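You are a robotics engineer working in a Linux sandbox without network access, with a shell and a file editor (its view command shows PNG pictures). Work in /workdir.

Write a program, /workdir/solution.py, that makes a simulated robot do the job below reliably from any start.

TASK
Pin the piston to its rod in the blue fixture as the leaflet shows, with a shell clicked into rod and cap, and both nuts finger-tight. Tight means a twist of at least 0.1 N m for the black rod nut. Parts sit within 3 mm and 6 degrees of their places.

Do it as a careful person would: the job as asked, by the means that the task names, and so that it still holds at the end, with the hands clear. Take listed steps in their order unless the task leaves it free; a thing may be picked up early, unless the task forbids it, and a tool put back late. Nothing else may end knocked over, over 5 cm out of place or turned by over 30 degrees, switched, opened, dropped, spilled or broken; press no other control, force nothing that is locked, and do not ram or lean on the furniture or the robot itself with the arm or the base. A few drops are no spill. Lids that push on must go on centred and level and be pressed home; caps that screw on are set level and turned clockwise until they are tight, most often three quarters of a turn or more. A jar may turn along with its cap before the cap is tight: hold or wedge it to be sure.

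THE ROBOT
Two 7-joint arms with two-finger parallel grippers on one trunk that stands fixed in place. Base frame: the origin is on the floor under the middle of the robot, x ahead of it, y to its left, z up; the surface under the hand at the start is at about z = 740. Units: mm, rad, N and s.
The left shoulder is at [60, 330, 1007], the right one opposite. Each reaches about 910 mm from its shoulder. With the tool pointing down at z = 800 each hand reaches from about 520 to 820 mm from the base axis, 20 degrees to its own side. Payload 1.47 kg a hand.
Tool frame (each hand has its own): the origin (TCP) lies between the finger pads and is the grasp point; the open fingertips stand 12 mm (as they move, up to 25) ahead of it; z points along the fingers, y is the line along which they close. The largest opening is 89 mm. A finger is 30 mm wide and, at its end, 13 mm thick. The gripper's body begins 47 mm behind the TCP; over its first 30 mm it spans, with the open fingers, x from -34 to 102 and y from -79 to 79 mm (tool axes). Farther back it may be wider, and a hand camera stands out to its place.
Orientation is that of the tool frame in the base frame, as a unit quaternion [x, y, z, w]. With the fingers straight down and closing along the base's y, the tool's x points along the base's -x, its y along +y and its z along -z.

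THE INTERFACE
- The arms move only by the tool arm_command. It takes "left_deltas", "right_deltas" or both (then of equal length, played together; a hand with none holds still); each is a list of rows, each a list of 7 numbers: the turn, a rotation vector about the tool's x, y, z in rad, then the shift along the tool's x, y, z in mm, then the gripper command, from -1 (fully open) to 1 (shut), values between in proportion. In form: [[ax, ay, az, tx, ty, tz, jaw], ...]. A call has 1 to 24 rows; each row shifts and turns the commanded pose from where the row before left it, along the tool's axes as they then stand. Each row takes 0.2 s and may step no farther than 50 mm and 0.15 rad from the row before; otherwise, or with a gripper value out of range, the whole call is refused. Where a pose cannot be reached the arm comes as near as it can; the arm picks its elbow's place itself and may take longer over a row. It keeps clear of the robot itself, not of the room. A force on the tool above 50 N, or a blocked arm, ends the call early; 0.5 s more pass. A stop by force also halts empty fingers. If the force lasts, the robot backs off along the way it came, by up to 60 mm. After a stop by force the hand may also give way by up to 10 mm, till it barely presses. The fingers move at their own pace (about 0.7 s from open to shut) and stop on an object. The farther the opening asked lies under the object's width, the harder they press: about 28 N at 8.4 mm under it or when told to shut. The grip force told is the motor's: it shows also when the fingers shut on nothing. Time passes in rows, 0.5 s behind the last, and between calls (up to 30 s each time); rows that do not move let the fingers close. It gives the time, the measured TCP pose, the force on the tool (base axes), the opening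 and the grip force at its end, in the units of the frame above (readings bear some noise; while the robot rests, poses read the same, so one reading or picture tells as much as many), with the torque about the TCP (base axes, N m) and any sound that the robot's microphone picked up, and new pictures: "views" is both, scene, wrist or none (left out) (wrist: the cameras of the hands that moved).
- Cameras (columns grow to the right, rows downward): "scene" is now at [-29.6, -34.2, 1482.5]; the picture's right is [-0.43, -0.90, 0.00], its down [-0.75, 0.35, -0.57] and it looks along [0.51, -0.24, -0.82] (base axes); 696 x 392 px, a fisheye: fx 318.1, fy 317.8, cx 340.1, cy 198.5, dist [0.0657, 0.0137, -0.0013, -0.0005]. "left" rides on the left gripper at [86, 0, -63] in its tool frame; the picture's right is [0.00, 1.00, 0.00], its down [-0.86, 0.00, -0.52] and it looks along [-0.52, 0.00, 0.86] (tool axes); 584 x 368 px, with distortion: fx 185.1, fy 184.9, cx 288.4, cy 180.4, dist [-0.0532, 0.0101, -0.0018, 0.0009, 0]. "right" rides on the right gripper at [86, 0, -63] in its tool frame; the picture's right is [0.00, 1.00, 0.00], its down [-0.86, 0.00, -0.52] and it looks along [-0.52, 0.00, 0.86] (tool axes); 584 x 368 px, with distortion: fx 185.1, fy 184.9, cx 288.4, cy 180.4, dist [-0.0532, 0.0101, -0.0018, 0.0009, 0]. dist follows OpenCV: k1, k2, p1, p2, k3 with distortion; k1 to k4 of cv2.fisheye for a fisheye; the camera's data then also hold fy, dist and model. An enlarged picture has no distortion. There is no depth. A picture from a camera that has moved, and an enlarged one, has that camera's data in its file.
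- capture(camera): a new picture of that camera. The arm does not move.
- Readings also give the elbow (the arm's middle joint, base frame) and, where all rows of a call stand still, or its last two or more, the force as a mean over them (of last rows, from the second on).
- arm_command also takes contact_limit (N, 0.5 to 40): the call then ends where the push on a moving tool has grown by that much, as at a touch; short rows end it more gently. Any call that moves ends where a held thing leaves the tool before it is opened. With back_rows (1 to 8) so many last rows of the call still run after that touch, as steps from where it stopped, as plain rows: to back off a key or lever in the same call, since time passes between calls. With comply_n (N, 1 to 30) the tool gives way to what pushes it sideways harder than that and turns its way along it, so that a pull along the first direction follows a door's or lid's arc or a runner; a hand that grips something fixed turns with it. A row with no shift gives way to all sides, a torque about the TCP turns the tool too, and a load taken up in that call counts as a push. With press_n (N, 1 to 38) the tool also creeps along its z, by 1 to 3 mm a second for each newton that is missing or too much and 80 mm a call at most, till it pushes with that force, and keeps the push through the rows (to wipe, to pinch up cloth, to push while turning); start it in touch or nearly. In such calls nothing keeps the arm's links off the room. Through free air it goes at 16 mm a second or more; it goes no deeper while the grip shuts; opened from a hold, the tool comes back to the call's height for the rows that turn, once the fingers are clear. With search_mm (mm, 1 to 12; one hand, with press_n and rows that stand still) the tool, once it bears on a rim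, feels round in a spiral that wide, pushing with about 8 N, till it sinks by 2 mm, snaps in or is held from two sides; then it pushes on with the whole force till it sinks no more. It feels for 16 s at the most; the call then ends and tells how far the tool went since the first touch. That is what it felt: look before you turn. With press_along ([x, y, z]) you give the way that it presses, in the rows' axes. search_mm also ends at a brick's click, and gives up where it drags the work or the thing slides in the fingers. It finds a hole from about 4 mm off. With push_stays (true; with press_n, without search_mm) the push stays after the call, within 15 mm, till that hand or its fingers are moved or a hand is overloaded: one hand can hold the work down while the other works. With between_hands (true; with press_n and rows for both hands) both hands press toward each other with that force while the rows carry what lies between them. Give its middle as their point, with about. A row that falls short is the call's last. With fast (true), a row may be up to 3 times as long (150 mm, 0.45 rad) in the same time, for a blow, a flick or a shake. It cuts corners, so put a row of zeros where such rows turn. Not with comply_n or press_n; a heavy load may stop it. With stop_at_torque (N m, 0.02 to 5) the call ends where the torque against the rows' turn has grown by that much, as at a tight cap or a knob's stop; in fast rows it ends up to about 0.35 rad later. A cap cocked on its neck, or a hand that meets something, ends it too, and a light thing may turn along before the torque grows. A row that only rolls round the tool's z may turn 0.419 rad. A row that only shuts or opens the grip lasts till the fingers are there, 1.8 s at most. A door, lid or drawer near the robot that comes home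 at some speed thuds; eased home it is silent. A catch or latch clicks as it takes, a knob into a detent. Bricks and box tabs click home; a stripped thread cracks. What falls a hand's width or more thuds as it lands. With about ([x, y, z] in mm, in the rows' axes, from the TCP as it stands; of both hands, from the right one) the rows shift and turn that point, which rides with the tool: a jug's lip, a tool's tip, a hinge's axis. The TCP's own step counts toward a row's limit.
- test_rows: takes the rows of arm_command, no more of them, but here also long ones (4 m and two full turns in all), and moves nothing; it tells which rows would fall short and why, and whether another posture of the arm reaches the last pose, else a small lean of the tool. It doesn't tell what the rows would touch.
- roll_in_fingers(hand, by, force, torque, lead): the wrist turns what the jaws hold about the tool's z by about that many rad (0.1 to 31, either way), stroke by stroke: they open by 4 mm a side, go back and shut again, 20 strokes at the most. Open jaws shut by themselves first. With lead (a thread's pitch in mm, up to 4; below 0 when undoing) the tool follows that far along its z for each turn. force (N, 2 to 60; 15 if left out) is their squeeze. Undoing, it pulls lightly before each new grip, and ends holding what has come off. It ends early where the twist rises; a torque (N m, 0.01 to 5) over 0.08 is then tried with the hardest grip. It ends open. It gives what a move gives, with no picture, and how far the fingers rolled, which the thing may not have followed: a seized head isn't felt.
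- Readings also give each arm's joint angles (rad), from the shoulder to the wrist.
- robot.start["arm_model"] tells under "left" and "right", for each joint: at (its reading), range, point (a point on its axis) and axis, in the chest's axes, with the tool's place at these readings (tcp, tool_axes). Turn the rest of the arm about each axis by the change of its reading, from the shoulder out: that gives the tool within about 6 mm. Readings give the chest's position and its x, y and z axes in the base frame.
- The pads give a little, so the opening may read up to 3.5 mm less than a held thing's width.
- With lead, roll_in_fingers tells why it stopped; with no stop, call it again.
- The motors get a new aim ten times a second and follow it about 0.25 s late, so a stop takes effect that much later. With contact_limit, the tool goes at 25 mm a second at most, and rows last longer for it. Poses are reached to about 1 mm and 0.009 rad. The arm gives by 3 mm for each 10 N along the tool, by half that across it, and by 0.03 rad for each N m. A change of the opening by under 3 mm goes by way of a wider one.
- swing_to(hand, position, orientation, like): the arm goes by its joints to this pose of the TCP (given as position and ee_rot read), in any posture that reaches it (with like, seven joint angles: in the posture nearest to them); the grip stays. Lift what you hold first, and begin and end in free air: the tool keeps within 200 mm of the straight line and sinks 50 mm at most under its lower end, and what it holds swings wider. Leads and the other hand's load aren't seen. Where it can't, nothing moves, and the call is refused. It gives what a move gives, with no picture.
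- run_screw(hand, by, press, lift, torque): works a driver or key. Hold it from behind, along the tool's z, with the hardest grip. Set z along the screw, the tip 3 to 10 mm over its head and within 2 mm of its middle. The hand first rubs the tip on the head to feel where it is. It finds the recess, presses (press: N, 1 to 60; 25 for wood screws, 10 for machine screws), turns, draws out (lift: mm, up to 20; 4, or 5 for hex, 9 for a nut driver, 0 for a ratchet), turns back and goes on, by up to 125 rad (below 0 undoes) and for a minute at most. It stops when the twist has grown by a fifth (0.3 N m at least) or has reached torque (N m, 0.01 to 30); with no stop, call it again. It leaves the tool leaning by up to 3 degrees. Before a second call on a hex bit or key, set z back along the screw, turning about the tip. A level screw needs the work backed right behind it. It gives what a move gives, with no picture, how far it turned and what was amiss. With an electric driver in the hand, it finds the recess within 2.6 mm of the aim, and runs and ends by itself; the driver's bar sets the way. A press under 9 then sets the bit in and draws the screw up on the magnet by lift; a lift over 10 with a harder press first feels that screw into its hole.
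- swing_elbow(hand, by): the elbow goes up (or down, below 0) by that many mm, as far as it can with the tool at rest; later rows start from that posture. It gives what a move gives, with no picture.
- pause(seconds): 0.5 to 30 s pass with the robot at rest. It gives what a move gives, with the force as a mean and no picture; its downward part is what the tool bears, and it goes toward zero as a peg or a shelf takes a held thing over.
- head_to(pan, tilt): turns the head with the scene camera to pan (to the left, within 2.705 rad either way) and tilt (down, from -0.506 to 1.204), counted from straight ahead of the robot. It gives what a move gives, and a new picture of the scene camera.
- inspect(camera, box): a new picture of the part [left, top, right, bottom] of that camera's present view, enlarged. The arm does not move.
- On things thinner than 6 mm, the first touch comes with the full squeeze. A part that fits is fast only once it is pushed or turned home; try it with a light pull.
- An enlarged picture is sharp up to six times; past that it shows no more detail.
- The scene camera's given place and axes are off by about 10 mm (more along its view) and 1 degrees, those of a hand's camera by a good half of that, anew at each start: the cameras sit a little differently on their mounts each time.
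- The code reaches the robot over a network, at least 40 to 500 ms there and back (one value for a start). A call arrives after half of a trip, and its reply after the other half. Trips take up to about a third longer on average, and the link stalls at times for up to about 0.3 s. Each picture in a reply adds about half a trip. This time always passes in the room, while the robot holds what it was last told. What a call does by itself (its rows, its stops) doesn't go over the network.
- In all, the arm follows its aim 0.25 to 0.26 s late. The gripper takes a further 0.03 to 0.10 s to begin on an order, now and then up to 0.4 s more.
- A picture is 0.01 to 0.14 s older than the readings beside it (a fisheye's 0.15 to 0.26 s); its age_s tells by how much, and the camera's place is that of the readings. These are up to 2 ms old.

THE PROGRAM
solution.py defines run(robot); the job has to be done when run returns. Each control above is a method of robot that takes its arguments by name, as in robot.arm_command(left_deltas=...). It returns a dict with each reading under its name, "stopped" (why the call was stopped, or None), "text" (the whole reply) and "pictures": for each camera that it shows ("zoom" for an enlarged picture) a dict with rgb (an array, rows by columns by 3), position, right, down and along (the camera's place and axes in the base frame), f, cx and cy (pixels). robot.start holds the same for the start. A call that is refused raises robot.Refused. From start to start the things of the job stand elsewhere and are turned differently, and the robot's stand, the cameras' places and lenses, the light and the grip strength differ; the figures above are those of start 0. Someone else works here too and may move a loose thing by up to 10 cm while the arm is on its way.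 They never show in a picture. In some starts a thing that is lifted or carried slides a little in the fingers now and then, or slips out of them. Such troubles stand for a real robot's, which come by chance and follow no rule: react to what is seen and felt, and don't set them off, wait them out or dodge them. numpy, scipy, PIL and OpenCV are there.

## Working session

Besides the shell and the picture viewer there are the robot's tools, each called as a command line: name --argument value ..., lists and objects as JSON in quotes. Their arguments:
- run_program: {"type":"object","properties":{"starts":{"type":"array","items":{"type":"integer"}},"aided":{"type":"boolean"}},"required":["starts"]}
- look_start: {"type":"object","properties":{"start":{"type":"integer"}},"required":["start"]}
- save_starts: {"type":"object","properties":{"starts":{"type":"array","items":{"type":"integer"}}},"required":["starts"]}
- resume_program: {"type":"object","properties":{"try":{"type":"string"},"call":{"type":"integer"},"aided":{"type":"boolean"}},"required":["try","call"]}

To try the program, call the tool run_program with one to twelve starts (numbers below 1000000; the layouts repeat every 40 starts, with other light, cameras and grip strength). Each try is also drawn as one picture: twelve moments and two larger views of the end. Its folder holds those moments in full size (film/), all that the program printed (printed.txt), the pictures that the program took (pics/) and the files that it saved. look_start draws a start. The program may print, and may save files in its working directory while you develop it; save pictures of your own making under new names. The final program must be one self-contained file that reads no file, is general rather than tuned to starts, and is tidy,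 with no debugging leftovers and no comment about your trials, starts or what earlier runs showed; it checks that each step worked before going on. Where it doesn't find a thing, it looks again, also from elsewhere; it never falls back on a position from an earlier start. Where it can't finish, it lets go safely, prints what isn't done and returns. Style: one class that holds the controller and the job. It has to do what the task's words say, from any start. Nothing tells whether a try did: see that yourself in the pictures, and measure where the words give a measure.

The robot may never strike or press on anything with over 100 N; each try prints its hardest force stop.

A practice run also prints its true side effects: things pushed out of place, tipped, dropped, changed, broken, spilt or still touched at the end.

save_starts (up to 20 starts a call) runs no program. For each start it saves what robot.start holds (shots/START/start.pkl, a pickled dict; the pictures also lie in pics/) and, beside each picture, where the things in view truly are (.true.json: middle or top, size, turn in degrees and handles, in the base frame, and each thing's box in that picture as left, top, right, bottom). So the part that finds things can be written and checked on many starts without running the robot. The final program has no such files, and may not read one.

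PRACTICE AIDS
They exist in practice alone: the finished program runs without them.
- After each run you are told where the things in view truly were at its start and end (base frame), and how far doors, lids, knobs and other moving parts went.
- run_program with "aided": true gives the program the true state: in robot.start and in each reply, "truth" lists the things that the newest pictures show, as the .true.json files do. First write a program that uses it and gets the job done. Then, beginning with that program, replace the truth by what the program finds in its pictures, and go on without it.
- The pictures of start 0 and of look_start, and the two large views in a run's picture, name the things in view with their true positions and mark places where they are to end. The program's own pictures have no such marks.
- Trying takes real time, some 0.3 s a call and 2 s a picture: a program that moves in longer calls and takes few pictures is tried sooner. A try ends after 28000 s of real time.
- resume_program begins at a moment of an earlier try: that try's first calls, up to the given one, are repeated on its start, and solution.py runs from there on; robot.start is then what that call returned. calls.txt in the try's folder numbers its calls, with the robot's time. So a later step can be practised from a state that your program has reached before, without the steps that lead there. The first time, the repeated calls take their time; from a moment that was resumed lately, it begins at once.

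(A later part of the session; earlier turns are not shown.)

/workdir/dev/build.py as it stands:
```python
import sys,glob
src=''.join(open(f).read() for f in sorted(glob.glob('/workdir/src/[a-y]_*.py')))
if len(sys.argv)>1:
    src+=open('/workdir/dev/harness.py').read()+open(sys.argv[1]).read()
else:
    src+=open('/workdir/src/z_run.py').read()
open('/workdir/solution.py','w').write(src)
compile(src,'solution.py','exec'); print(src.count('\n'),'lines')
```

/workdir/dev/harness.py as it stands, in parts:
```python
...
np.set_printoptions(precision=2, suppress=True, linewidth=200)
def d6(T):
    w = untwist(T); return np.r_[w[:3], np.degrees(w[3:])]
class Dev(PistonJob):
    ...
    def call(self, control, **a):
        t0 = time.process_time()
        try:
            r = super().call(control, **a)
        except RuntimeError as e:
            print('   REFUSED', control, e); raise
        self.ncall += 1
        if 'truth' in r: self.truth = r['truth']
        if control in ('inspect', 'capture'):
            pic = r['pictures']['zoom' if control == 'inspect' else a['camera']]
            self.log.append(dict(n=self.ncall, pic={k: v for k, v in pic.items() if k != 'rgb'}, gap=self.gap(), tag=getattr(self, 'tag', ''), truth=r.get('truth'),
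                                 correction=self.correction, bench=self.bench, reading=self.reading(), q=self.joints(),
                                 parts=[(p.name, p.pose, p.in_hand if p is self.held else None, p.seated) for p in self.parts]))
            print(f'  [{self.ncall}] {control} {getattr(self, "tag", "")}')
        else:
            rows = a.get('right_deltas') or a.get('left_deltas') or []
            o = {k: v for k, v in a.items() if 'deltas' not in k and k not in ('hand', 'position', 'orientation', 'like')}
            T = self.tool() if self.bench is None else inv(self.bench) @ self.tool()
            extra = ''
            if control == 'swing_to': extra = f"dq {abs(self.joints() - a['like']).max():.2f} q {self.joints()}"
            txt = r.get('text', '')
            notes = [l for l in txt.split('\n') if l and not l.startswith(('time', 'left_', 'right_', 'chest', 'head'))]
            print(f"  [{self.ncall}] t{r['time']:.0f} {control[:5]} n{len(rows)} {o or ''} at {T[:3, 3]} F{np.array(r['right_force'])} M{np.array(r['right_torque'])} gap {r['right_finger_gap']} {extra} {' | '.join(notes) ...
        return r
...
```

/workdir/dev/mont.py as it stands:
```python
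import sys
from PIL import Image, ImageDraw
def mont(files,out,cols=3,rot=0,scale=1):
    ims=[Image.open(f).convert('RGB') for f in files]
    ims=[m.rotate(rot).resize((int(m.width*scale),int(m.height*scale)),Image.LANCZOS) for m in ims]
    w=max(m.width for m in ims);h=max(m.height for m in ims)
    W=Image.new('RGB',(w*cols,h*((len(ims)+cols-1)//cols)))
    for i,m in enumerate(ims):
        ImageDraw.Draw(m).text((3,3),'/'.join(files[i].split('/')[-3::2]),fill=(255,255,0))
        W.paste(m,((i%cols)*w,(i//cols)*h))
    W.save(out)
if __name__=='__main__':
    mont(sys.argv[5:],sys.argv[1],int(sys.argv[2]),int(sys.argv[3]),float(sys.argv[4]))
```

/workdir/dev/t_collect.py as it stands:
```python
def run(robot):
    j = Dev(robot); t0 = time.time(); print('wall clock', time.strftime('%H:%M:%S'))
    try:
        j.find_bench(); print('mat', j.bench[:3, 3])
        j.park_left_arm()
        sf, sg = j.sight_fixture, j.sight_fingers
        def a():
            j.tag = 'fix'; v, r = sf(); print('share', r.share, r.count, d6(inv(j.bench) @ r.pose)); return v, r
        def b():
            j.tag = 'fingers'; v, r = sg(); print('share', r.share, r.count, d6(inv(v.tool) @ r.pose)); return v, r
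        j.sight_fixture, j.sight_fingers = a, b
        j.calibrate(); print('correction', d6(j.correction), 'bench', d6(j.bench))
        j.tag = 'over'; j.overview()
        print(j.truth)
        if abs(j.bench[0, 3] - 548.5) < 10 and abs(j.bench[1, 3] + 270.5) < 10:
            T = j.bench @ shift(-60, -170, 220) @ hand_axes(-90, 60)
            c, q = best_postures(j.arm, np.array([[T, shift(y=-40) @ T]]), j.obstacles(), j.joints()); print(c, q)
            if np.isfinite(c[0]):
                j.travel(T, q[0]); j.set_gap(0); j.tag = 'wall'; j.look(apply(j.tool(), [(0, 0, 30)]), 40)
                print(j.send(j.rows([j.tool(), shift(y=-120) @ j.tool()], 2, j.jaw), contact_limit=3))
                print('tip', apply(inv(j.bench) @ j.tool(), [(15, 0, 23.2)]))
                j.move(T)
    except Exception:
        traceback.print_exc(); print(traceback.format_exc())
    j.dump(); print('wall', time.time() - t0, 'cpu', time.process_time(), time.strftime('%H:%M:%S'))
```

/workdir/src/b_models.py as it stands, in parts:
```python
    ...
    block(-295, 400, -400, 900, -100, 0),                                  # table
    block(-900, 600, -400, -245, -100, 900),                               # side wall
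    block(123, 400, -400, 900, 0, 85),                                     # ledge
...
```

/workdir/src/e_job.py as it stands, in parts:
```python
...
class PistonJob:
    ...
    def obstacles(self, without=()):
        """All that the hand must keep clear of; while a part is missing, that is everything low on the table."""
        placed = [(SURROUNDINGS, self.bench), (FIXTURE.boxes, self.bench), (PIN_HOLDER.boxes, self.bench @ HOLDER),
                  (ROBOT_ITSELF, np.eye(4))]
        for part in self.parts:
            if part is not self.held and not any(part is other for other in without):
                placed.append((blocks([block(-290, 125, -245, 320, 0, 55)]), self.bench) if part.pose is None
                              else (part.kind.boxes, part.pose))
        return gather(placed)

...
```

run_program --starts '[0,20,30,11]' --aided true

```text
start 0: the program ran to its end; ended at 47 s after 28 calls; force stops 0; side effects: none; picture: runs/008_start0/film.png
truly, at the start (base frame, mm): piston middle [338.0, -302.0, 765.0], turned -79.0 degrees; connecting rod middle [494.0, -71.0, 750.0], turned -96.0 degrees; piston pin middle [410.0, -371.0, 767.0], turned -90.0 degrees; rod cap middle [378.0, -176.0, 754.0], turned 71.0 degrees; bearing shell middle [361.0, -74.0, 750.0], turned -72.0 degrees; bearing shell middle [316.0, -109.0, 750.0], turned -90.0 degrees; black rod nut middle [293.0, -183.0, 745.0], turned -175.0 degrees; black rod nut middle [488.0, -158.0, 745.0], turned -92.0 degrees; air line plug middle [380.0, 28.0, 746.0], turned 90.0 degrees; air line plug middle [420.0, 28.0, 746.0], turned 90.0 degrees; air line plug middle [340.0, 28.0, 746.0], turned 90.0 degrees; air line plug middle [460.0, 28.0, 746.0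], turned 90.0 degrees; air line plug middle [300.0, 28.0, 746.0], turned 90.0 degrees
truly, at the end (base frame, mm): piston middle [338.0, -302.0, 765.0], turned -79.0 degrees; connecting rod middle [494.0, -71.0, 750.0], turned -96.0 degrees; piston pin middle [410.0, -371.0, 767.0], turned -90.0 degrees; rod cap middle [378.0, -176.0, 754.0], turned 71.0 degrees; bearing shell middle [361.0, -74.0, 750.0], turned -72.0 degrees; bearing shell middle [316.0, -109.0, 750.0], turned -90.0 degrees; black rod nut middle [293.0, -183.0, 745.0], turned -175.0 degrees; black rod nut middle [488.0, -158.0, 745.0], turned -92.0 degrees; piston and rod leaflet middle [777.0, -256.0, 953.0], turned -90.0 degrees; valve bridge middle [415.0, 530.0, 748.0], turned -86.0 degrees; valve bridge middle [415.0, 580.0, 748.0], turned -94.0 degrees; rocker shaft middle [565.0, 510.0, 753.0], turned -90.0 degrees; black valve spring middle [385.0, 662.0, 761.0], turned 60.0 degrees
11.0], 'yaw': -175.0, 'tilt': 0, 'foot_top_z': [740.0, 751.0]}, {'name': 'black rod nut', 'centre': [488.0, -158.0, 745.0], 'size': [17.0, 17.0, 11.0], 'yaw': -92.0, 'tilt': 0, 'foot_top_z': [740.0, 751.0]}, {'name': 'valve bridge', 'centre': [415.0, 530.0, 748.0], 'size': [15.0, 73.0, 16.0], 'yaw': -86.0, 'tilt': 0, 'foot_top_z': [740.0, 756.0]}, {'name': 'piston and rod leaflet', 'centre': [777.0, -256.0, 953.0], 'size': [420.0, 193.0, 265.0], 'yaw': -90.0, 'tilt': 0, 'foot_top_z': [820.0, 1085.0]}, {'name': 'valve bridge', 'centre': [415.0, 580.0, 748.0], 'size': [15.0, 73.0, 16.0], 'yaw': -94.0, 'tilt': 0, 'foot_top_z': [740.0, 756.0]}, {'name': 'rocker shaft', 'centre': [565.0, 510.0, 753.0], 'size': [130.0, 96.0, 25.0], 'yaw': -90.0, 'tilt': 0, 'foot_top_z': [740.0, 765.0]}, {'name': 'air line plug', 'centre':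 [420.0, 28.0, 746.0], 'size': [13.0, 15.0, 38.0], 'yaw': 90.0, 'tilt': 90, 'foot_top_z': [740.0, 753.0]}, {'name': 'air line plug', 'centre': [380.0, 28.0, 746.0], 'size': [13.0, 15.0, 38.0], 'yaw': 90.0, 'tilt': 90, 'foot_top_z': [740.0, 753.0]}, {'name': 'air line plug', 'centre': [460.0, 28.0, 746.0], 'size': [13.0, 15.0, 38.0], 'yaw': 90.0, 'tilt': 90, 'foot_top_z': [740.0, 753.0]}, {'name': 'black valve spring', 'centre': [385.0, 662.0, 761.0], 'size': [26.0, 25.0, 42.0], 'yaw': 60.0, 'tilt': 0, 'foot_top_z': [740.0, 782.0]}]
[0.62] [[ 0.25  0.06 -0.05  2.23 -1.05  1.37  2.3 ]]
  [24] t40 swing n0  at [ -59.96 -169.82  219.77] F[0.1 0.1 0.8] M[-0.06  0.   -0.01] gap 88.6 dq 0.15 q [ 0.11  0.06  0.1   2.24 -1.05  1.37  2.29] 
  [25] t41 arm_c n1  at [ -60.06 -169.72  220.17] F[ 0.2 -0.1  0.2] M[0.01 0.02 0.01] gap 0.2  right joints allow a turn about the tool's z of: [0.698, -5.236]
  [26] inspect wall
  [27] t46 arm_c n24 {'contact_limit': 3} at [ -60.31 -200.03  220.88] F[-0.2 -0.5  0. ] M[-0.03 -0.01  0.01] gap 0.2  right joints allow a turn about the tool's z of: [0.698, -5.236] | stopped in row 17 (right hand): the force on the tool changed by as much as was asked; the commanded pose now lies on the row's line, as far along as the tool got
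stopped in row 17 (right hand): the force on the tool changed by as much as was asked; the commanded pose now lies on the row's line, as far along as the tool got
tip [[ -60.35 -227.63  222.22]]
  [28] t47 arm_c n1  at [ -60.02 -170.73  218.9 ] F[0.  0.6 0.2] M[-0.03  0.   -0.02] gap 0.2  right joints allow a turn about the tool's z of: [0.698, -5.236]
wall 45.25035095214844 cpu 5.565450844 08:06:20

start 20: the program ran to its end; ended at 32 s after 23 calls; force stops 0; side effects: none; picture: runs/008_start20/film.png
truly, at the start (base frame, mm): piston middle [507.0, -236.0, 765.0], turned -75.0 degrees; connecting rod middle [677.0, -77.0, 750.0], turned -107.0 degrees; piston pin middle [510.0, -372.0, 767.0], turned -90.0 degrees; rod cap middle [455.0, -103.0, 754.0], turned -109.0 degrees; bearing shell middle [391.0, -45.0, 750.0], turned -72.0 degrees; bearing shell middle [416.0, -193.0, 750.0], turned -58.0 degrees; black rod nut middle [665.0, 20.0, 745.0], turned -175.0 degrees; black rod nut middle [715.0, -197.0, 745.0], turned 82.0 degrees; air line plug middle [480.0, 28.0, 746.0], turned 90.0 degrees; air line plug middle [440.0, 28.0, 746.0], turned 90.0 degrees; air line plug middle [520.0, 28.0, 746.0], turned 90.0 degrees; air line plug middle [400.0, 28.0, 746.0], turned 90.0 degrees; air line plug middle [560.0, 28.0, 746.0], turned 90.0 degrees
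truly, at the end (base frame, mm): piston middle [507.0, -236.0, 765.0], turned -75.0 degrees; connecting rod middle [677.0, -77.0, 750.0], turned -107.0 degrees; piston pin middle [510.0, -372.0, 767.0], turned -90.0 degrees; rod cap middle [455.0, -103.0, 754.0], turned -109.0 degrees; bearing shell middle [391.0, -45.0, 750.0], turned -72.0 degrees; bearing shell middle [416.0, -193.0, 750.0], turned -58.0 degrees; black rod nut middle [665.0, 20.0, 745.0], turned -175.0 degrees; black rod nut middle [715.0, -197.0, 745.0], turned 82.0 degrees; piston and rod leaflet middle [878.0, -256.0, 953.0], turned -89.0 degrees; valve bridge middle [515.0, 530.0, 748.0], turned -86.0 degrees; valve bridge middle [515.0, 580.0, 748.0], turned -94.0 degrees; air line plug middle [520.0, 28.0, 746.0], turned 90.0 degrees; air line plug middle [560.0, 28.0, 746.0], turned 90.0 degrees; air line plug middle [480.0, 28.0, 746.0], turned 90.0 degrees; air line plug middle [440.0, 28.0, 746.0], turned 90.0 degrees; black valve spring middle [485.0, 662.0, 761.0], turned 60.0 degrees
 gap 89.1  right joints allow a turn about the tool's z of: [2.793, -3.491]
  [20] inspect over
  [21] inspect over
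  [22] inspect over
  [23] inspect over
[{'name': 'piston', 'centre': [507.0, -236.0, 765.0], 'size': [72.0, 72.0, 50.0], 'yaw': -75.0, 'tilt': 0, 'foot_top_z': [740.0, 790.0]}, {'name': 'connecting rod', 'centre': [677.0, -77.0, 750.0], 'size': [80.0, 20.0, 177.0], 'yaw': -107.0, 'tilt': 90, 'foot_top_z': [740.0, 760.0]}, {'name': 'piston pin', 'centre': [510.0, -372.0, 767.0], 'size': [18.0, 18.0, 56.0], 'yaw': -90.0, 'tilt': 90, 'foot_top_z': [758.0, 776.0]}, {'name': 'rod cap', 'centre': [455.0, -103.0, 754.0], 'size': [80.0, 20.0, 29.0], 'yaw': -109.0, 'tilt': 0, 'foot_top_z': [740.0, 769.0]}, {'name': 'bearing shell', 'centre': [391.0, -45.0, 750.0], 'size': [43.0, 17.0, 21.0], 'yaw': -72.0, 'tilt': 0, 'foot_top_z': [740.0, 761.0]}, {'name': 'bearing shell', 'centre': [416.0, -193.0, 750.0], 'size': [43.0, 17.0, 21.0], 'yaw': -58.0, 'tilt': 0, 'foot_top_z': [740.0, 761.0]}, {'name': 'black rod nut', 'centre': [665.0, 20.0, 745.0], 'size': [17.0, 17.0, 11.0], 'yaw': -175.0, 'tilt': 0, 'foot_top_z': [740.0, 751.0]}, {'name': 'black rod nut', 'centre': [715.0, -197.0, 745.0], 'size': [17.0, 17.0, 11.0], 'yaw': 82.0, 'tilt': 0, 'foot_top_z': [740.0, 751.0]}, {'name': 'piston and rod leaflet', 'centre': [878.0, -256.0, 953.0], 'size': [420.0, 193.0, 265.0], 'yaw': -89.0, 'tilt': 0, 'foot_top_z': [820.0, 1085.0]}, {'name': 'valve bridge', 'centre': [515.0, 530.0, 748.0], 'size': [15.0, 73.0, 16.0], 'yaw': -86.0, 'tilt': 0, 'foot_top_z': [740.0, 756.0]}, {'name': 'valve bridge', 'centre': [515.0, 580.0, 748.0], 'size': [15.0, 73.0, 16.0], 'yaw': -94.0, 'tilt': 0, 'foot_top_z': [740.0, 756.0]}, {'name': 'air line plug', 'centre': [520.0, 28.0, 746.0], 'size': [13.0, 15.0, 38.0], 'yaw': 90.0, 'tilt': 90, 'foot_top_z': [740.0, 753.0]}, {'name': 'air line plug', 'centre': [560.0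, 28.0, 746.0], 'size': [13.0, 15.0, 38.0], 'yaw': 90.0, 'tilt': 90, 'foot_top_z': [740.0, 753.0]}, {'name': 'air line plug', 'centre': [480.0, 28.0, 746.0], 'size': [13.0, 15.0, 38.0], 'yaw': 90.0, 'tilt': 90, 'foot_top_z': [740.0, 753.0]}, {'name': 'air line plug', 'centre': [440.0, 28.0, 746.0], 'size': [13.0, 15.0, 38.0], 'yaw': 90.0, 'tilt': 90, 'foot_top_z': [740.0, 753.0]}, {'name': 'black valve spring', 'centre': [485.0, 662.0, 761.0], 'size': [26.0, 25.0, 42.0], 'yaw': 60.0, 'tilt': 0, 'foot_top_z': [740.0, 782.0]}]
wall 35.280680418014526 cpu 4.931844994 08:06:11

start 30: the program ran to its end; ended at 34 s after 23 calls; force stops 0; side effects: none; picture: runs/008_start30/film.png
truly, at the start (base frame, mm): piston middle [368.0, -567.0, 765.0], turned -17.0 degrees; connecting rod middle [488.0, -251.0, 750.0], turned -63.0 degrees; piston pin middle [460.0, -522.0, 767.0], turned -90.0 degrees; rod cap middle [419.0, -408.0, 754.0], turned 64.0 degrees; bearing shell middle [330.0, -256.0, 750.0], turned -98.0 degrees; bearing shell middle [360.0, -439.0, 750.0], turned -120.0 degrees; black rod nut middle [349.0, -181.0, 745.0], turned 65.0 degrees; black rod nut middle [685.0, -338.0, 745.0], turned 77.0 degrees; air line plug middle [350.0, -122.0, 746.0], turned 90.0 degrees; air line plug middle [390.0, -122.0, 746.0], turned 90.0 degrees; air line plug middle [430.0, -122.0, 746.0], turned 90.0 degrees; air line plug middle [470.0, -122.0, 746.0], turned 90.0 degrees
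truly, at the end (base frame, mm): piston middle [368.0, -567.0, 765.0], turned -17.0 degrees; connecting rod middle [488.0, -251.0, 750.0], turned -63.0 degrees; piston pin middle [460.0, -522.0, 767.0], turned -90.0 degrees; rod cap middle [419.0, -408.0, 754.0], turned 64.0 degrees; bearing shell middle [330.0, -256.0, 750.0], turned -98.0 degrees; bearing shell middle [360.0, -439.0, 750.0], turned -120.0 degrees; black rod nut middle [349.0, -181.0, 745.0], turned 65.0 degrees; black rod nut middle [685.0, -338.0, 745.0], turned 77.0 degrees; valve bridge middle [465.0, 380.0, 748.0], turned -86.0 degrees; valve bridge middle [465.0, 430.0, 748.0], turned -94.0 degrees; black valve spring middle [435.0, 512.0, 761.0], turned 60.0 degrees; black valve spring middle [435.0, 569.0, 761.0], turned 10.0 degrees; piston and rod leaflet middle [825.0, -402.0, 953.0], turned -90.0 degrees; black valve spring middle [435.0, 626.0, 761.0], turned -40.0 degrees; rocker shaft middle [615.0, 360.0, 753.0], turned -90.0 degrees; air line plug middle [470.0, -122.0, 746.0], turned 90.0 degrees
ght joints allow a turn about the tool's z of: [4.014, -3.84]
  [20] inspect over
  [21] inspect over
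  [22] inspect over
  [23] inspect over
[{'name': 'piston', 'centre': [368.0, -567.0, 765.0], 'size': [72.0, 72.0, 50.0], 'yaw': -17.0, 'tilt': 0, 'foot_top_z': [740.0, 790.0]}, {'name': 'connecting rod', 'centre': [488.0, -251.0, 750.0], 'size': [80.0, 20.0, 177.0], 'yaw': -63.0, 'tilt': 90, 'foot_top_z': [740.0, 760.0]}, {'name': 'piston pin', 'centre': [460.0, -522.0, 767.0], 'size': [18.0, 18.0, 56.0], 'yaw': -90.0, 'tilt': 90, 'foot_top_z': [758.0, 776.0]}, {'name': 'rod cap', 'centre': [419.0, -408.0, 754.0], 'size': [80.0, 20.0, 29.0], 'yaw': 64.0, 'tilt': 0, 'foot_top_z': [740.0, 769.0]}, {'name': 'bearing shell', 'centre': [330.0, -256.0, 750.0], 'size': [43.0, 17.0, 21.0], 'yaw': -98.0, 'tilt': 0, 'foot_top_z': [740.0, 761.0]}, {'name': 'bearing shell', 'centre': [360.0, -439.0, 750.0], 'size': [43.0, 17.0, 21.0], 'yaw': -120.0, 'tilt': 0, 'foot_top_z': [740.0, 761.0]}, {'name': 'black rod nut', 'centre': [349.0, -181.0, 745.0], 'size': [17.0, 17.0, 11.0], 'yaw': 65.0, 'tilt': 0, 'foot_top_z': [740.0, 751.0]}, {'name': 'black rod nut', 'centre': [685.0, -338.0, 745.0], 'size': [17.0, 17.0, 11.0], 'yaw': 77.0, 'tilt': 0, 'foot_top_z': [740.0, 751.0]}, {'name': 'valve bridge', 'centre': [465.0, 380.0, 748.0], 'size': [15.0, 73.0, 16.0], 'yaw': -86.0, 'tilt': 0, 'foot_top_z': [740.0, 756.0]}, {'name': 'valve bridge', 'centre': [465.0, 430.0, 748.0], 'size': [15.0, 73.0, 16.0], 'yaw': -94.0, 'tilt': 0, 'foot_top_z': [740.0, 756.0]}, {'name': 'black valve spring', 'centre': [435.0, 512.0, 761.0], 'size': [26.0, 25.0, 42.0], 'yaw': 60.0, 'tilt': 0, 'foot_top_z': [740.0, 782.0]}, {'name': 'black valve spring', 'centre': [435.0, 569.0, 761.0], 'size': [26.0, 25.0, 42.0], 'yaw': 10.0, 'tilt': 0, 'foot_top_z': [740.0, 782.0]}, {'name': 'piston and rod leaflet', 'centre':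 [825.0, -402.0, 953.0], 'size': [420.0, 193.0, 265.0], 'yaw': -90.0, 'tilt': 0, 'foot_top_z': [820.0, 1085.0]}, {'name': 'black valve spring', 'centre': [435.0, 626.0, 761.0], 'size': [26.0, 25.0, 42.0], 'yaw': -40.0, 'tilt': 0, 'foot_top_z': [740.0, 782.0]}, {'name': 'rocker shaft', 'centre': [615.0, 360.0, 753.0], 'size': [130.0, 96.0, 25.0], 'yaw': -90.0, 'tilt': 0, 'foot_top_z': [740.0, 765.0]}, {'name': 'air line plug', 'centre': [470.0, -122.0, 746.0], 'size': [13.0, 15.0, 38.0], 'yaw': 90.0, 'tilt': 90, 'foot_top_z': [740.0, 753.0]}]
wall 36.180323123931885 cpu 4.940886922 08:06:12

start 11: the program ran to its end; ended at 31 s after 24 calls; force stops 0; side effects: none; picture: runs/008_start11/film.png
truly, at the start (base frame, mm): piston middle [477.0, -362.0, 765.0], turned 173.0 degrees; connecting rod middle [628.0, -206.0, 750.0], turned -90.0 degrees; piston pin middle [510.0, -472.0, 767.0], turned -90.0 degrees; rod cap middle [629.0, -110.0, 754.0], turned -38.0 degrees; bearing shell middle [379.0, -208.0, 750.0], turned -88.0 degrees; bearing shell middle [414.0, -211.0, 750.0], turned -85.0 degrees; black rod nut middle [647.0, -497.0, 745.0], turned -83.0 degrees; black rod nut middle [440.0, -259.0, 745.0], turned -97.0 degrees; air line plug middle [400.0, -72.0, 746.0], turned 90.0 degrees; air line plug middle [440.0, -72.0, 746.0], turned 90.0 degrees; air line plug middle [480.0, -72.0, 746.0], turned 90.0 degrees; air line plug middle [520.0, -72.0, 746.0], turned 90.0 degrees; air line plug middle [560.0, -72.0, 746.0], turned 90.0 degrees
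truly, at the end (base frame, mm): piston middle [477.0, -362.0, 765.0], turned 173.0 degrees; connecting rod middle [628.0, -206.0, 750.0], turned -90.0 degrees; piston pin middle [510.0, -472.0, 767.0], turned -90.0 degrees; rod cap middle [629.0, -110.0, 754.0], turned -38.0 degrees; bearing shell middle [379.0, -208.0, 750.0], turned -88.0 degrees; bearing shell middle [414.0, -211.0, 750.0], turned -85.0 degrees; black rod nut middle [647.0, -497.0, 745.0], turned -83.0 degrees; black rod nut middle [440.0, -259.0, 745.0], turned -97.0 degrees; valve bridge middle [515.0, 430.0, 748.0], turned -86.0 degrees; valve bridge middle [515.0, 480.0, 748.0], turned -94.0 degrees; piston and rod leaflet middle [869.0, -340.0, 953.0], turned -90.0 degrees; black valve spring middle [485.0, 562.0, 761.0], turned 60.0 degrees; black valve spring middle [485.0, 619.0, 761.0], turned 10.0 degrees; air line plug middle [520.0, -72.0, 746.0], turned 90.0 degrees; air line plug middle [480.0, -72.0, 746.0], turned 90.0 degrees; air line plug middle [560.0, -72.0, 746.0], turned 90.0 degrees
 right joints allow a turn about the tool's z of: [3.142, -3.142]
  [21] inspect over
  [22] inspect over
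  [23] inspect over
  [24] inspect over
[{'name': 'piston', 'centre': [477.0, -362.0, 765.0], 'size': [72.0, 72.0, 50.0], 'yaw': 173.0, 'tilt': 0, 'foot_top_z': [740.0, 790.0]}, {'name': 'connecting rod', 'centre': [628.0, -206.0, 750.0], 'size': [80.0, 20.0, 177.0], 'yaw': -90.0, 'tilt': 90, 'foot_top_z': [740.0, 760.0]}, {'name': 'piston pin', 'centre': [510.0, -472.0, 767.0], 'size': [18.0, 18.0, 56.0], 'yaw': -90.0, 'tilt': 90, 'foot_top_z': [758.0, 776.0]}, {'name': 'rod cap', 'centre': [629.0, -110.0, 754.0], 'size': [80.0, 20.0, 29.0], 'yaw': -38.0, 'tilt': 0, 'foot_top_z': [740.0, 769.0]}, {'name': 'bearing shell', 'centre': [379.0, -208.0, 750.0], 'size': [43.0, 17.0, 21.0], 'yaw': -88.0, 'tilt': 0, 'foot_top_z': [740.0, 761.0]}, {'name': 'bearing shell', 'centre': [414.0, -211.0, 750.0], 'size': [43.0, 17.0, 21.0], 'yaw': -85.0, 'tilt': 0, 'foot_top_z': [740.0, 761.0]}, {'name': 'black rod nut', 'centre': [647.0, -497.0, 745.0], 'size': [17.0, 17.0, 11.0], 'yaw': -83.0, 'tilt': 0, 'foot_top_z': [740.0, 751.0]}, {'name': 'black rod nut', 'centre': [440.0, -259.0, 745.0], 'size': [17.0, 17.0, 11.0], 'yaw': -97.0, 'tilt': 0, 'foot_top_z': [740.0, 751.0]}, {'name': 'valve bridge', 'centre': [515.0, 430.0, 748.0], 'size': [15.0, 73.0, 16.0], 'yaw': -86.0, 'tilt': 0, 'foot_top_z': [740.0, 756.0]}, {'name': 'valve bridge', 'centre': [515.0, 480.0, 748.0], 'size': [15.0, 73.0, 16.0], 'yaw': -94.0, 'tilt': 0, 'foot_top_z': [740.0, 756.0]}, {'name': 'piston and rod leaflet', 'centre': [869.0, -340.0, 953.0], 'size': [420.0, 193.0, 265.0], 'yaw': -90.0, 'tilt': 0, 'foot_top_z': [820.0, 1085.0]}, {'name': 'black valve spring', 'centre': [485.0, 562.0, 761.0], 'size': [26.0, 25.0, 42.0], 'yaw': 60.0, 'tilt': 0, 'foot_top_z': [740.0, 782.0]}, {'name': 'black valve spring', 'centre':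 [485.0, 619.0, 761.0], 'size': [26.0, 25.0, 42.0], 'yaw': 10.0, 'tilt': 0, 'foot_top_z': [740.0, 782.0]}, {'name': 'air line plug', 'centre': [520.0, -72.0, 746.0], 'size': [13.0, 15.0, 38.0], 'yaw': 90.0, 'tilt': 90, 'foot_top_z': [740.0, 753.0]}, {'name': 'air line plug', 'centre': [480.0, -72.0, 746.0], 'size': [13.0, 15.0, 38.0], 'yaw': 90.0, 'tilt': 90, 'foot_top_z': [740.0, 753.0]}, {'name': 'air line plug', 'centre': [560.0, -72.0, 746.0], 'size': [13.0, 15.0, 38.0], 'yaw': 90.0, 'tilt': 90, 'foot_top_z': [740.0, 753.0]}]
wall 34.503100633621216 cpu 5.276653567 08:06:11
```

```bash
cd /workdir && for s in 0 20 30 11; do grep -E "share|correction|mat " runs/008_start$s/printed.txt | cut -c1-200; done; sed -n 1,12p runs/008_start0/printed.txt | cut -c1-260; ls runs/008_start0/pics | head -30; python3 dev/mont.py /tmp/m1.png 4 0 0.8 $(ls runs/008_start20/pics/*zoom.png)
```

```text
mat [ 551. -272.  740.]
share 0.775974025974026 924 [-4.3   6.08 -1.72 -0.22 -0.28 -0.4 ]
share 0.8831562974203339 1318 [ 6.9   0.77 -0.45  0.28 -0.38  0.2 ]
share 0.6994740796393689 1331 [ 0.86  0.04 -1.22 -0.07 -0.11 -0.08]
share 0.8484596169858452 1201 [-0.32  0.75  0.18 -0.01  0.3  -0.03]
share 0.7973713033953997 913 [-0.23  0.56 -1.27  0.39 -0.16 -0.04]
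share 0.5327635327635327 351 [ 0.38 -0.76  0.58  0.25  0.01 -0.35]
share 0.5513307984790875 526 [ 0.3  -0.94  0.79 -0.02 -0.06 -0.24]
correction [ 6.07 -2.68 -2.1  -0.14 -0.13 -0.47] bench [ 548.62 -270.53  740.12   -0.03   -0.09    0.17]
mat [ 643. -268.  740.]
share 0.8454545454545455 1100 [ 6.11 -5.51  4.13 -0.48 -0.06  0.6 ]
share 0.8926380368098159 1304 [ 1.07  0.04  0.81  0.08 -0.27  0.19]
share 0.8128301886792453 1325 [ 0.43 -0.02 -0.1   0.07 -0.33 -0.12]
share 0.8296783625730995 1368 [ 0.32  0.46  0.21  0.06 -0.02  0.09]
share 0.7931034482758621 928 [ 0.13 -0.05 -0.73  0.11 -0.13  0.02]
share 0.5348837209302325 344 [ 1.18 -0.75  1.63  0.75  0.03 -0.34]
share 0.9138840070298769 569 [ 1.97 -0.18 -1.79 -0.11 -0.02  0.05]
correction [-0.25  2.24  4.76  0.06 -0.22  0.95] bench [ 648.76 -271.31  739.68   -0.03   -0.17   -0.15]
mat [ 587. -424.  740.]
share 0.8149498632634458 1097 [10.59  6.39 14.46  0.1   0.06  0.29]
share 0.8857361963190185 1304 [ 3.02 -1.    0.82  0.01 -0.38  0.18]
share 0.8270392749244713 1324 [ 0.05  0.09 -0.6  -0.   -0.2  -0.14]
share 0.8337311058074781 1257 [-0.15 -0.33  0.17 -0.11 -0.01  0.04]
share 0.8180839612486545 929 [ 0.37 -0.01 -0.73  0.05 -0.21  0.03]
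share 0.5221238938053098 339 [ 0.42  0.45  0.47 -0.23 -0.12  0.32]
share 0.6065857885615251 577 [ 0.63  0.55 -0.31  0.17 -0.02  0.3 ]
correction [ 1.14  4.09 14.09  0.12  0.41  0.07] bench [ 598.   -421.01  740.17   -0.18   -0.14    0.24]
mat [ 647. -364.  740.]
share 0.8328840970350404 1113 [ -1.18 -11.7    0.16  -0.43  -0.12  -0.16]
share 0.8681992337164751 1305 [ 0.98  2.71  1.33  0.07 -0.34  0.09]
share 0.7716003005259203 1331 [ 0.08 -0.41 -0.01  0.   -0.   -0.01]
share 0.8131386861313868 1370 [0.02 0.91 0.14 0.   0.09 0.04]
share 0.780327868852459 915 [-0.35  0.28 -0.84  0.07 -0.11  0.  ]
share 0.655367231638418 354 [ 0.94 -0.25 -0.57 -0.09  0.05  0.02]
share 0.6152512998266898 577 [-0.01 -1.07  0.36 -0.34  0.01 -0.33]
correction [-0.94 -1.48  1.93 -0.04 -0.29  0.02] bench [ 647.43 -372.28  739.4    -0.09   -0.13   -0.05]
wall clock 08:05:35
mat [ 551. -272.  740.]
  [1] t4 arm_c n10  at [-240.4  -71.3  332. ] F[-0.1 -0.4 -0.4] M[-0.01 -0.03 -0.02] gap 88.8  left joints allow a turn about the tool's z of: [1.222, -6.283]
  [2] t8 swing n0  at [-51.3   0.2 260.5] F[-0.2 -0.4  0.1] M[-0.01 -0.01  0.01] gap 88.8 dq 0.02 q [ 0.1  -0.46  0.04  2.64 -0.18  0.37  0.3 ] 
  [3] t8 arm_c n1  at [-51.2   0.4 229.1] F[ 0.4  0.2 -0.4] M[-0.02  0.02  0.  ] gap 88.8  right joints allow a turn about the tool's z of: [3.665, -4.014]
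  [4] inspect fix
share 0.775974025974026 924 [-4.3   6.08 -1.72 -0.22 -0.28 -0.4 ]
  [5] t12 swing n0  at [-39.74  67.7  216.93] F[0.4 0.5 0.3] M[-0.01  0.03  0.  ] gap 88.8 dq 0.03 q [-1.09 -0.5   1.57  2.2  -0.35  0.94  1.74] 
  [6] inspect fix
share 0.8831562974203339 1318 [ 6.9   0.77 -0.45  0.28 -0.38  0.2 ]
  [7] t14 swing n0  at [  0.2   -5.18 236.97] F[0.  0.  0.2] M[ 0.03 -0.04 -0.01] gap 88.8 dq 0.04 q [-0.65  0.17  0.93  1.89 -0.41  1.25  2.  ] 
  [8] inspect fix
000_left.json
000_left.png
000_right.json
000_right.png
000_scene.json
000_scene.png
005_zoom.json
005_zoom.png
007_zoom.json
007_zoom.png
010_zoom.json
010_zoom.png
013_zoom.json
013_zoom.png
015_zoom.json
015_zoom.png
019_zoom.json
019_zoom.png
021_zoom.json
021_zoom.png
025_zoom.json
025_zoom.png
026_zoom.json
026_zoom.png
027_zoom.json
027_zoom.png
028_zoom.json
028_zoom.png
032_zoom.json
032_zoom.png
```

View /tmp/m1.png

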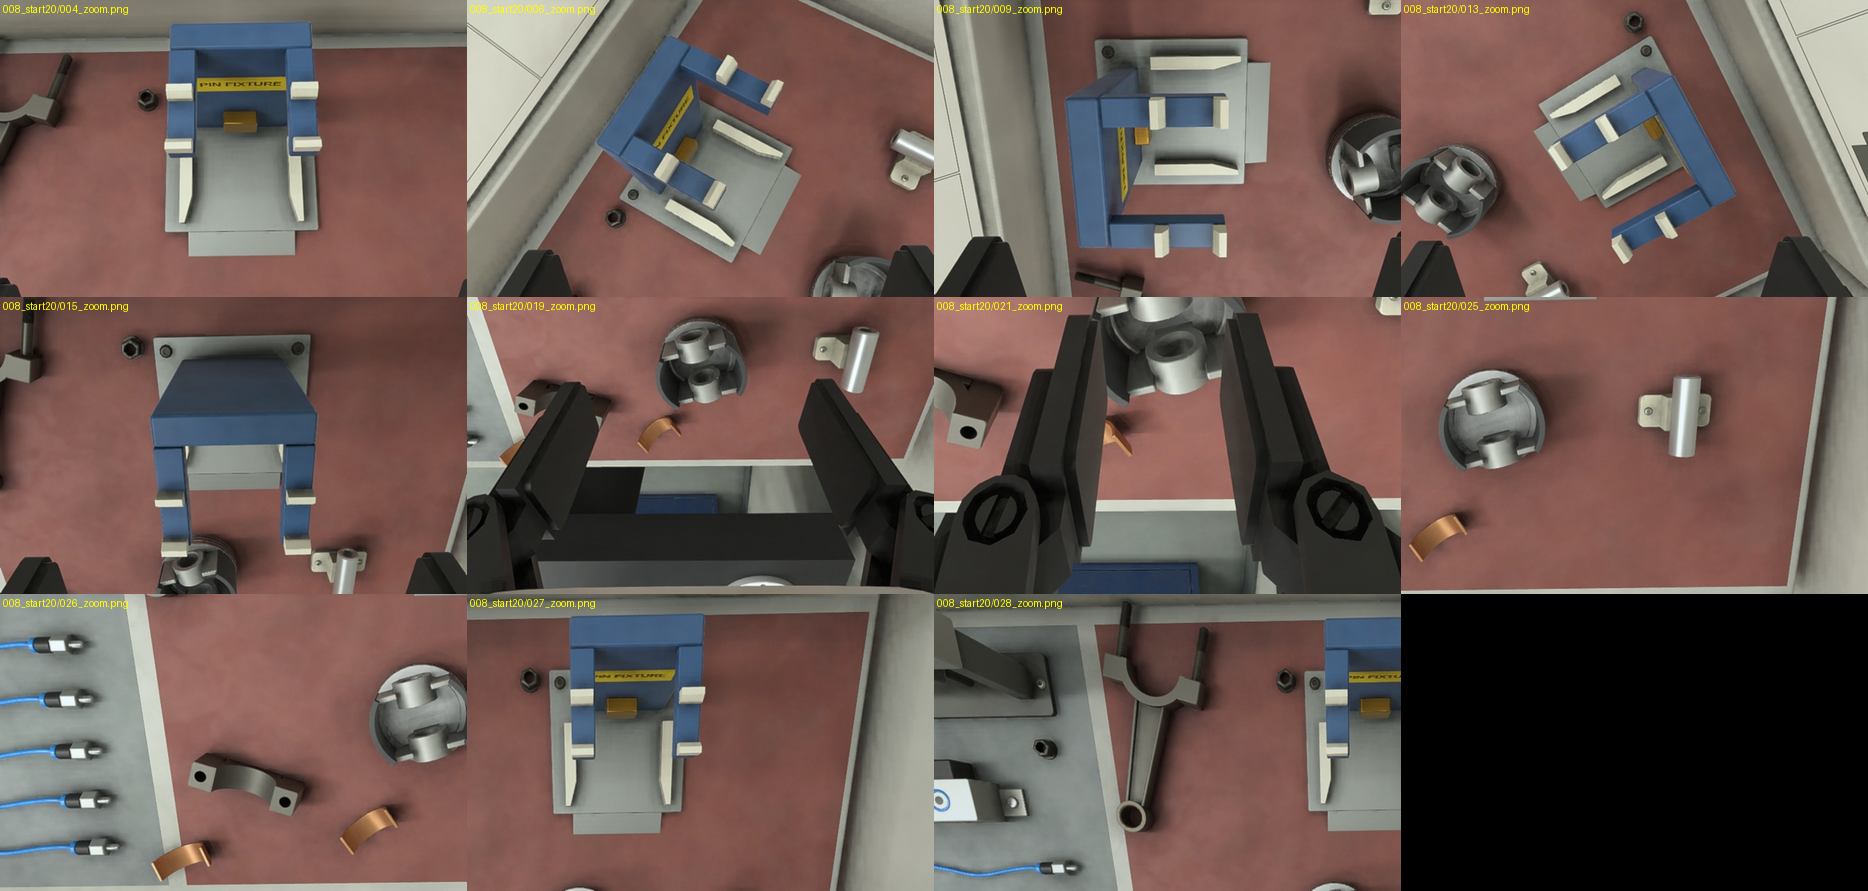

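```bash
cd /workdir && sed -i 's/block(-900, 600, -400, -245, -100, 900), /block(-900, 600, -400, -227, -100, 900), /; s/block(-290, 125, -245, 320, 0, 55)/block(-290, 125, -227, 320, 0, 55)/' src/*.py && python3 - <<'E'
s=open('dev/harness.py').read()
s=s.replace("def d6(T):","""import builtins
TRACE = open('trace.txt', 'w')
def print(*a, **k):
    builtins.print(*a, file=TRACE, flush=True)
def tell(*a):
    print(*a); builtins.print(*a)
def d6(T):""",1)
s=s.replace("('time', 'left_', 'right_', 'chest', 'head')","('time', 'left_', 'right_', 'chest', 'head', 'right joints allow', 'left joints allow')")
open('dev/harness.py','w').write(s)
s=open('dev/t_collect.py').read()
a=s.index("        print(j.truth)"); b=s.index("    except Exception")
s=s[:a]+s[b:]
s=s.replace("traceback.print_exc(); print(traceback.format_exc())","tell(traceback.format_exc())")
open('dev/t_collect.py','w').write(s)
E
python3 dev/build.py dev/t_collect.py
```

```text
1043 lines
```

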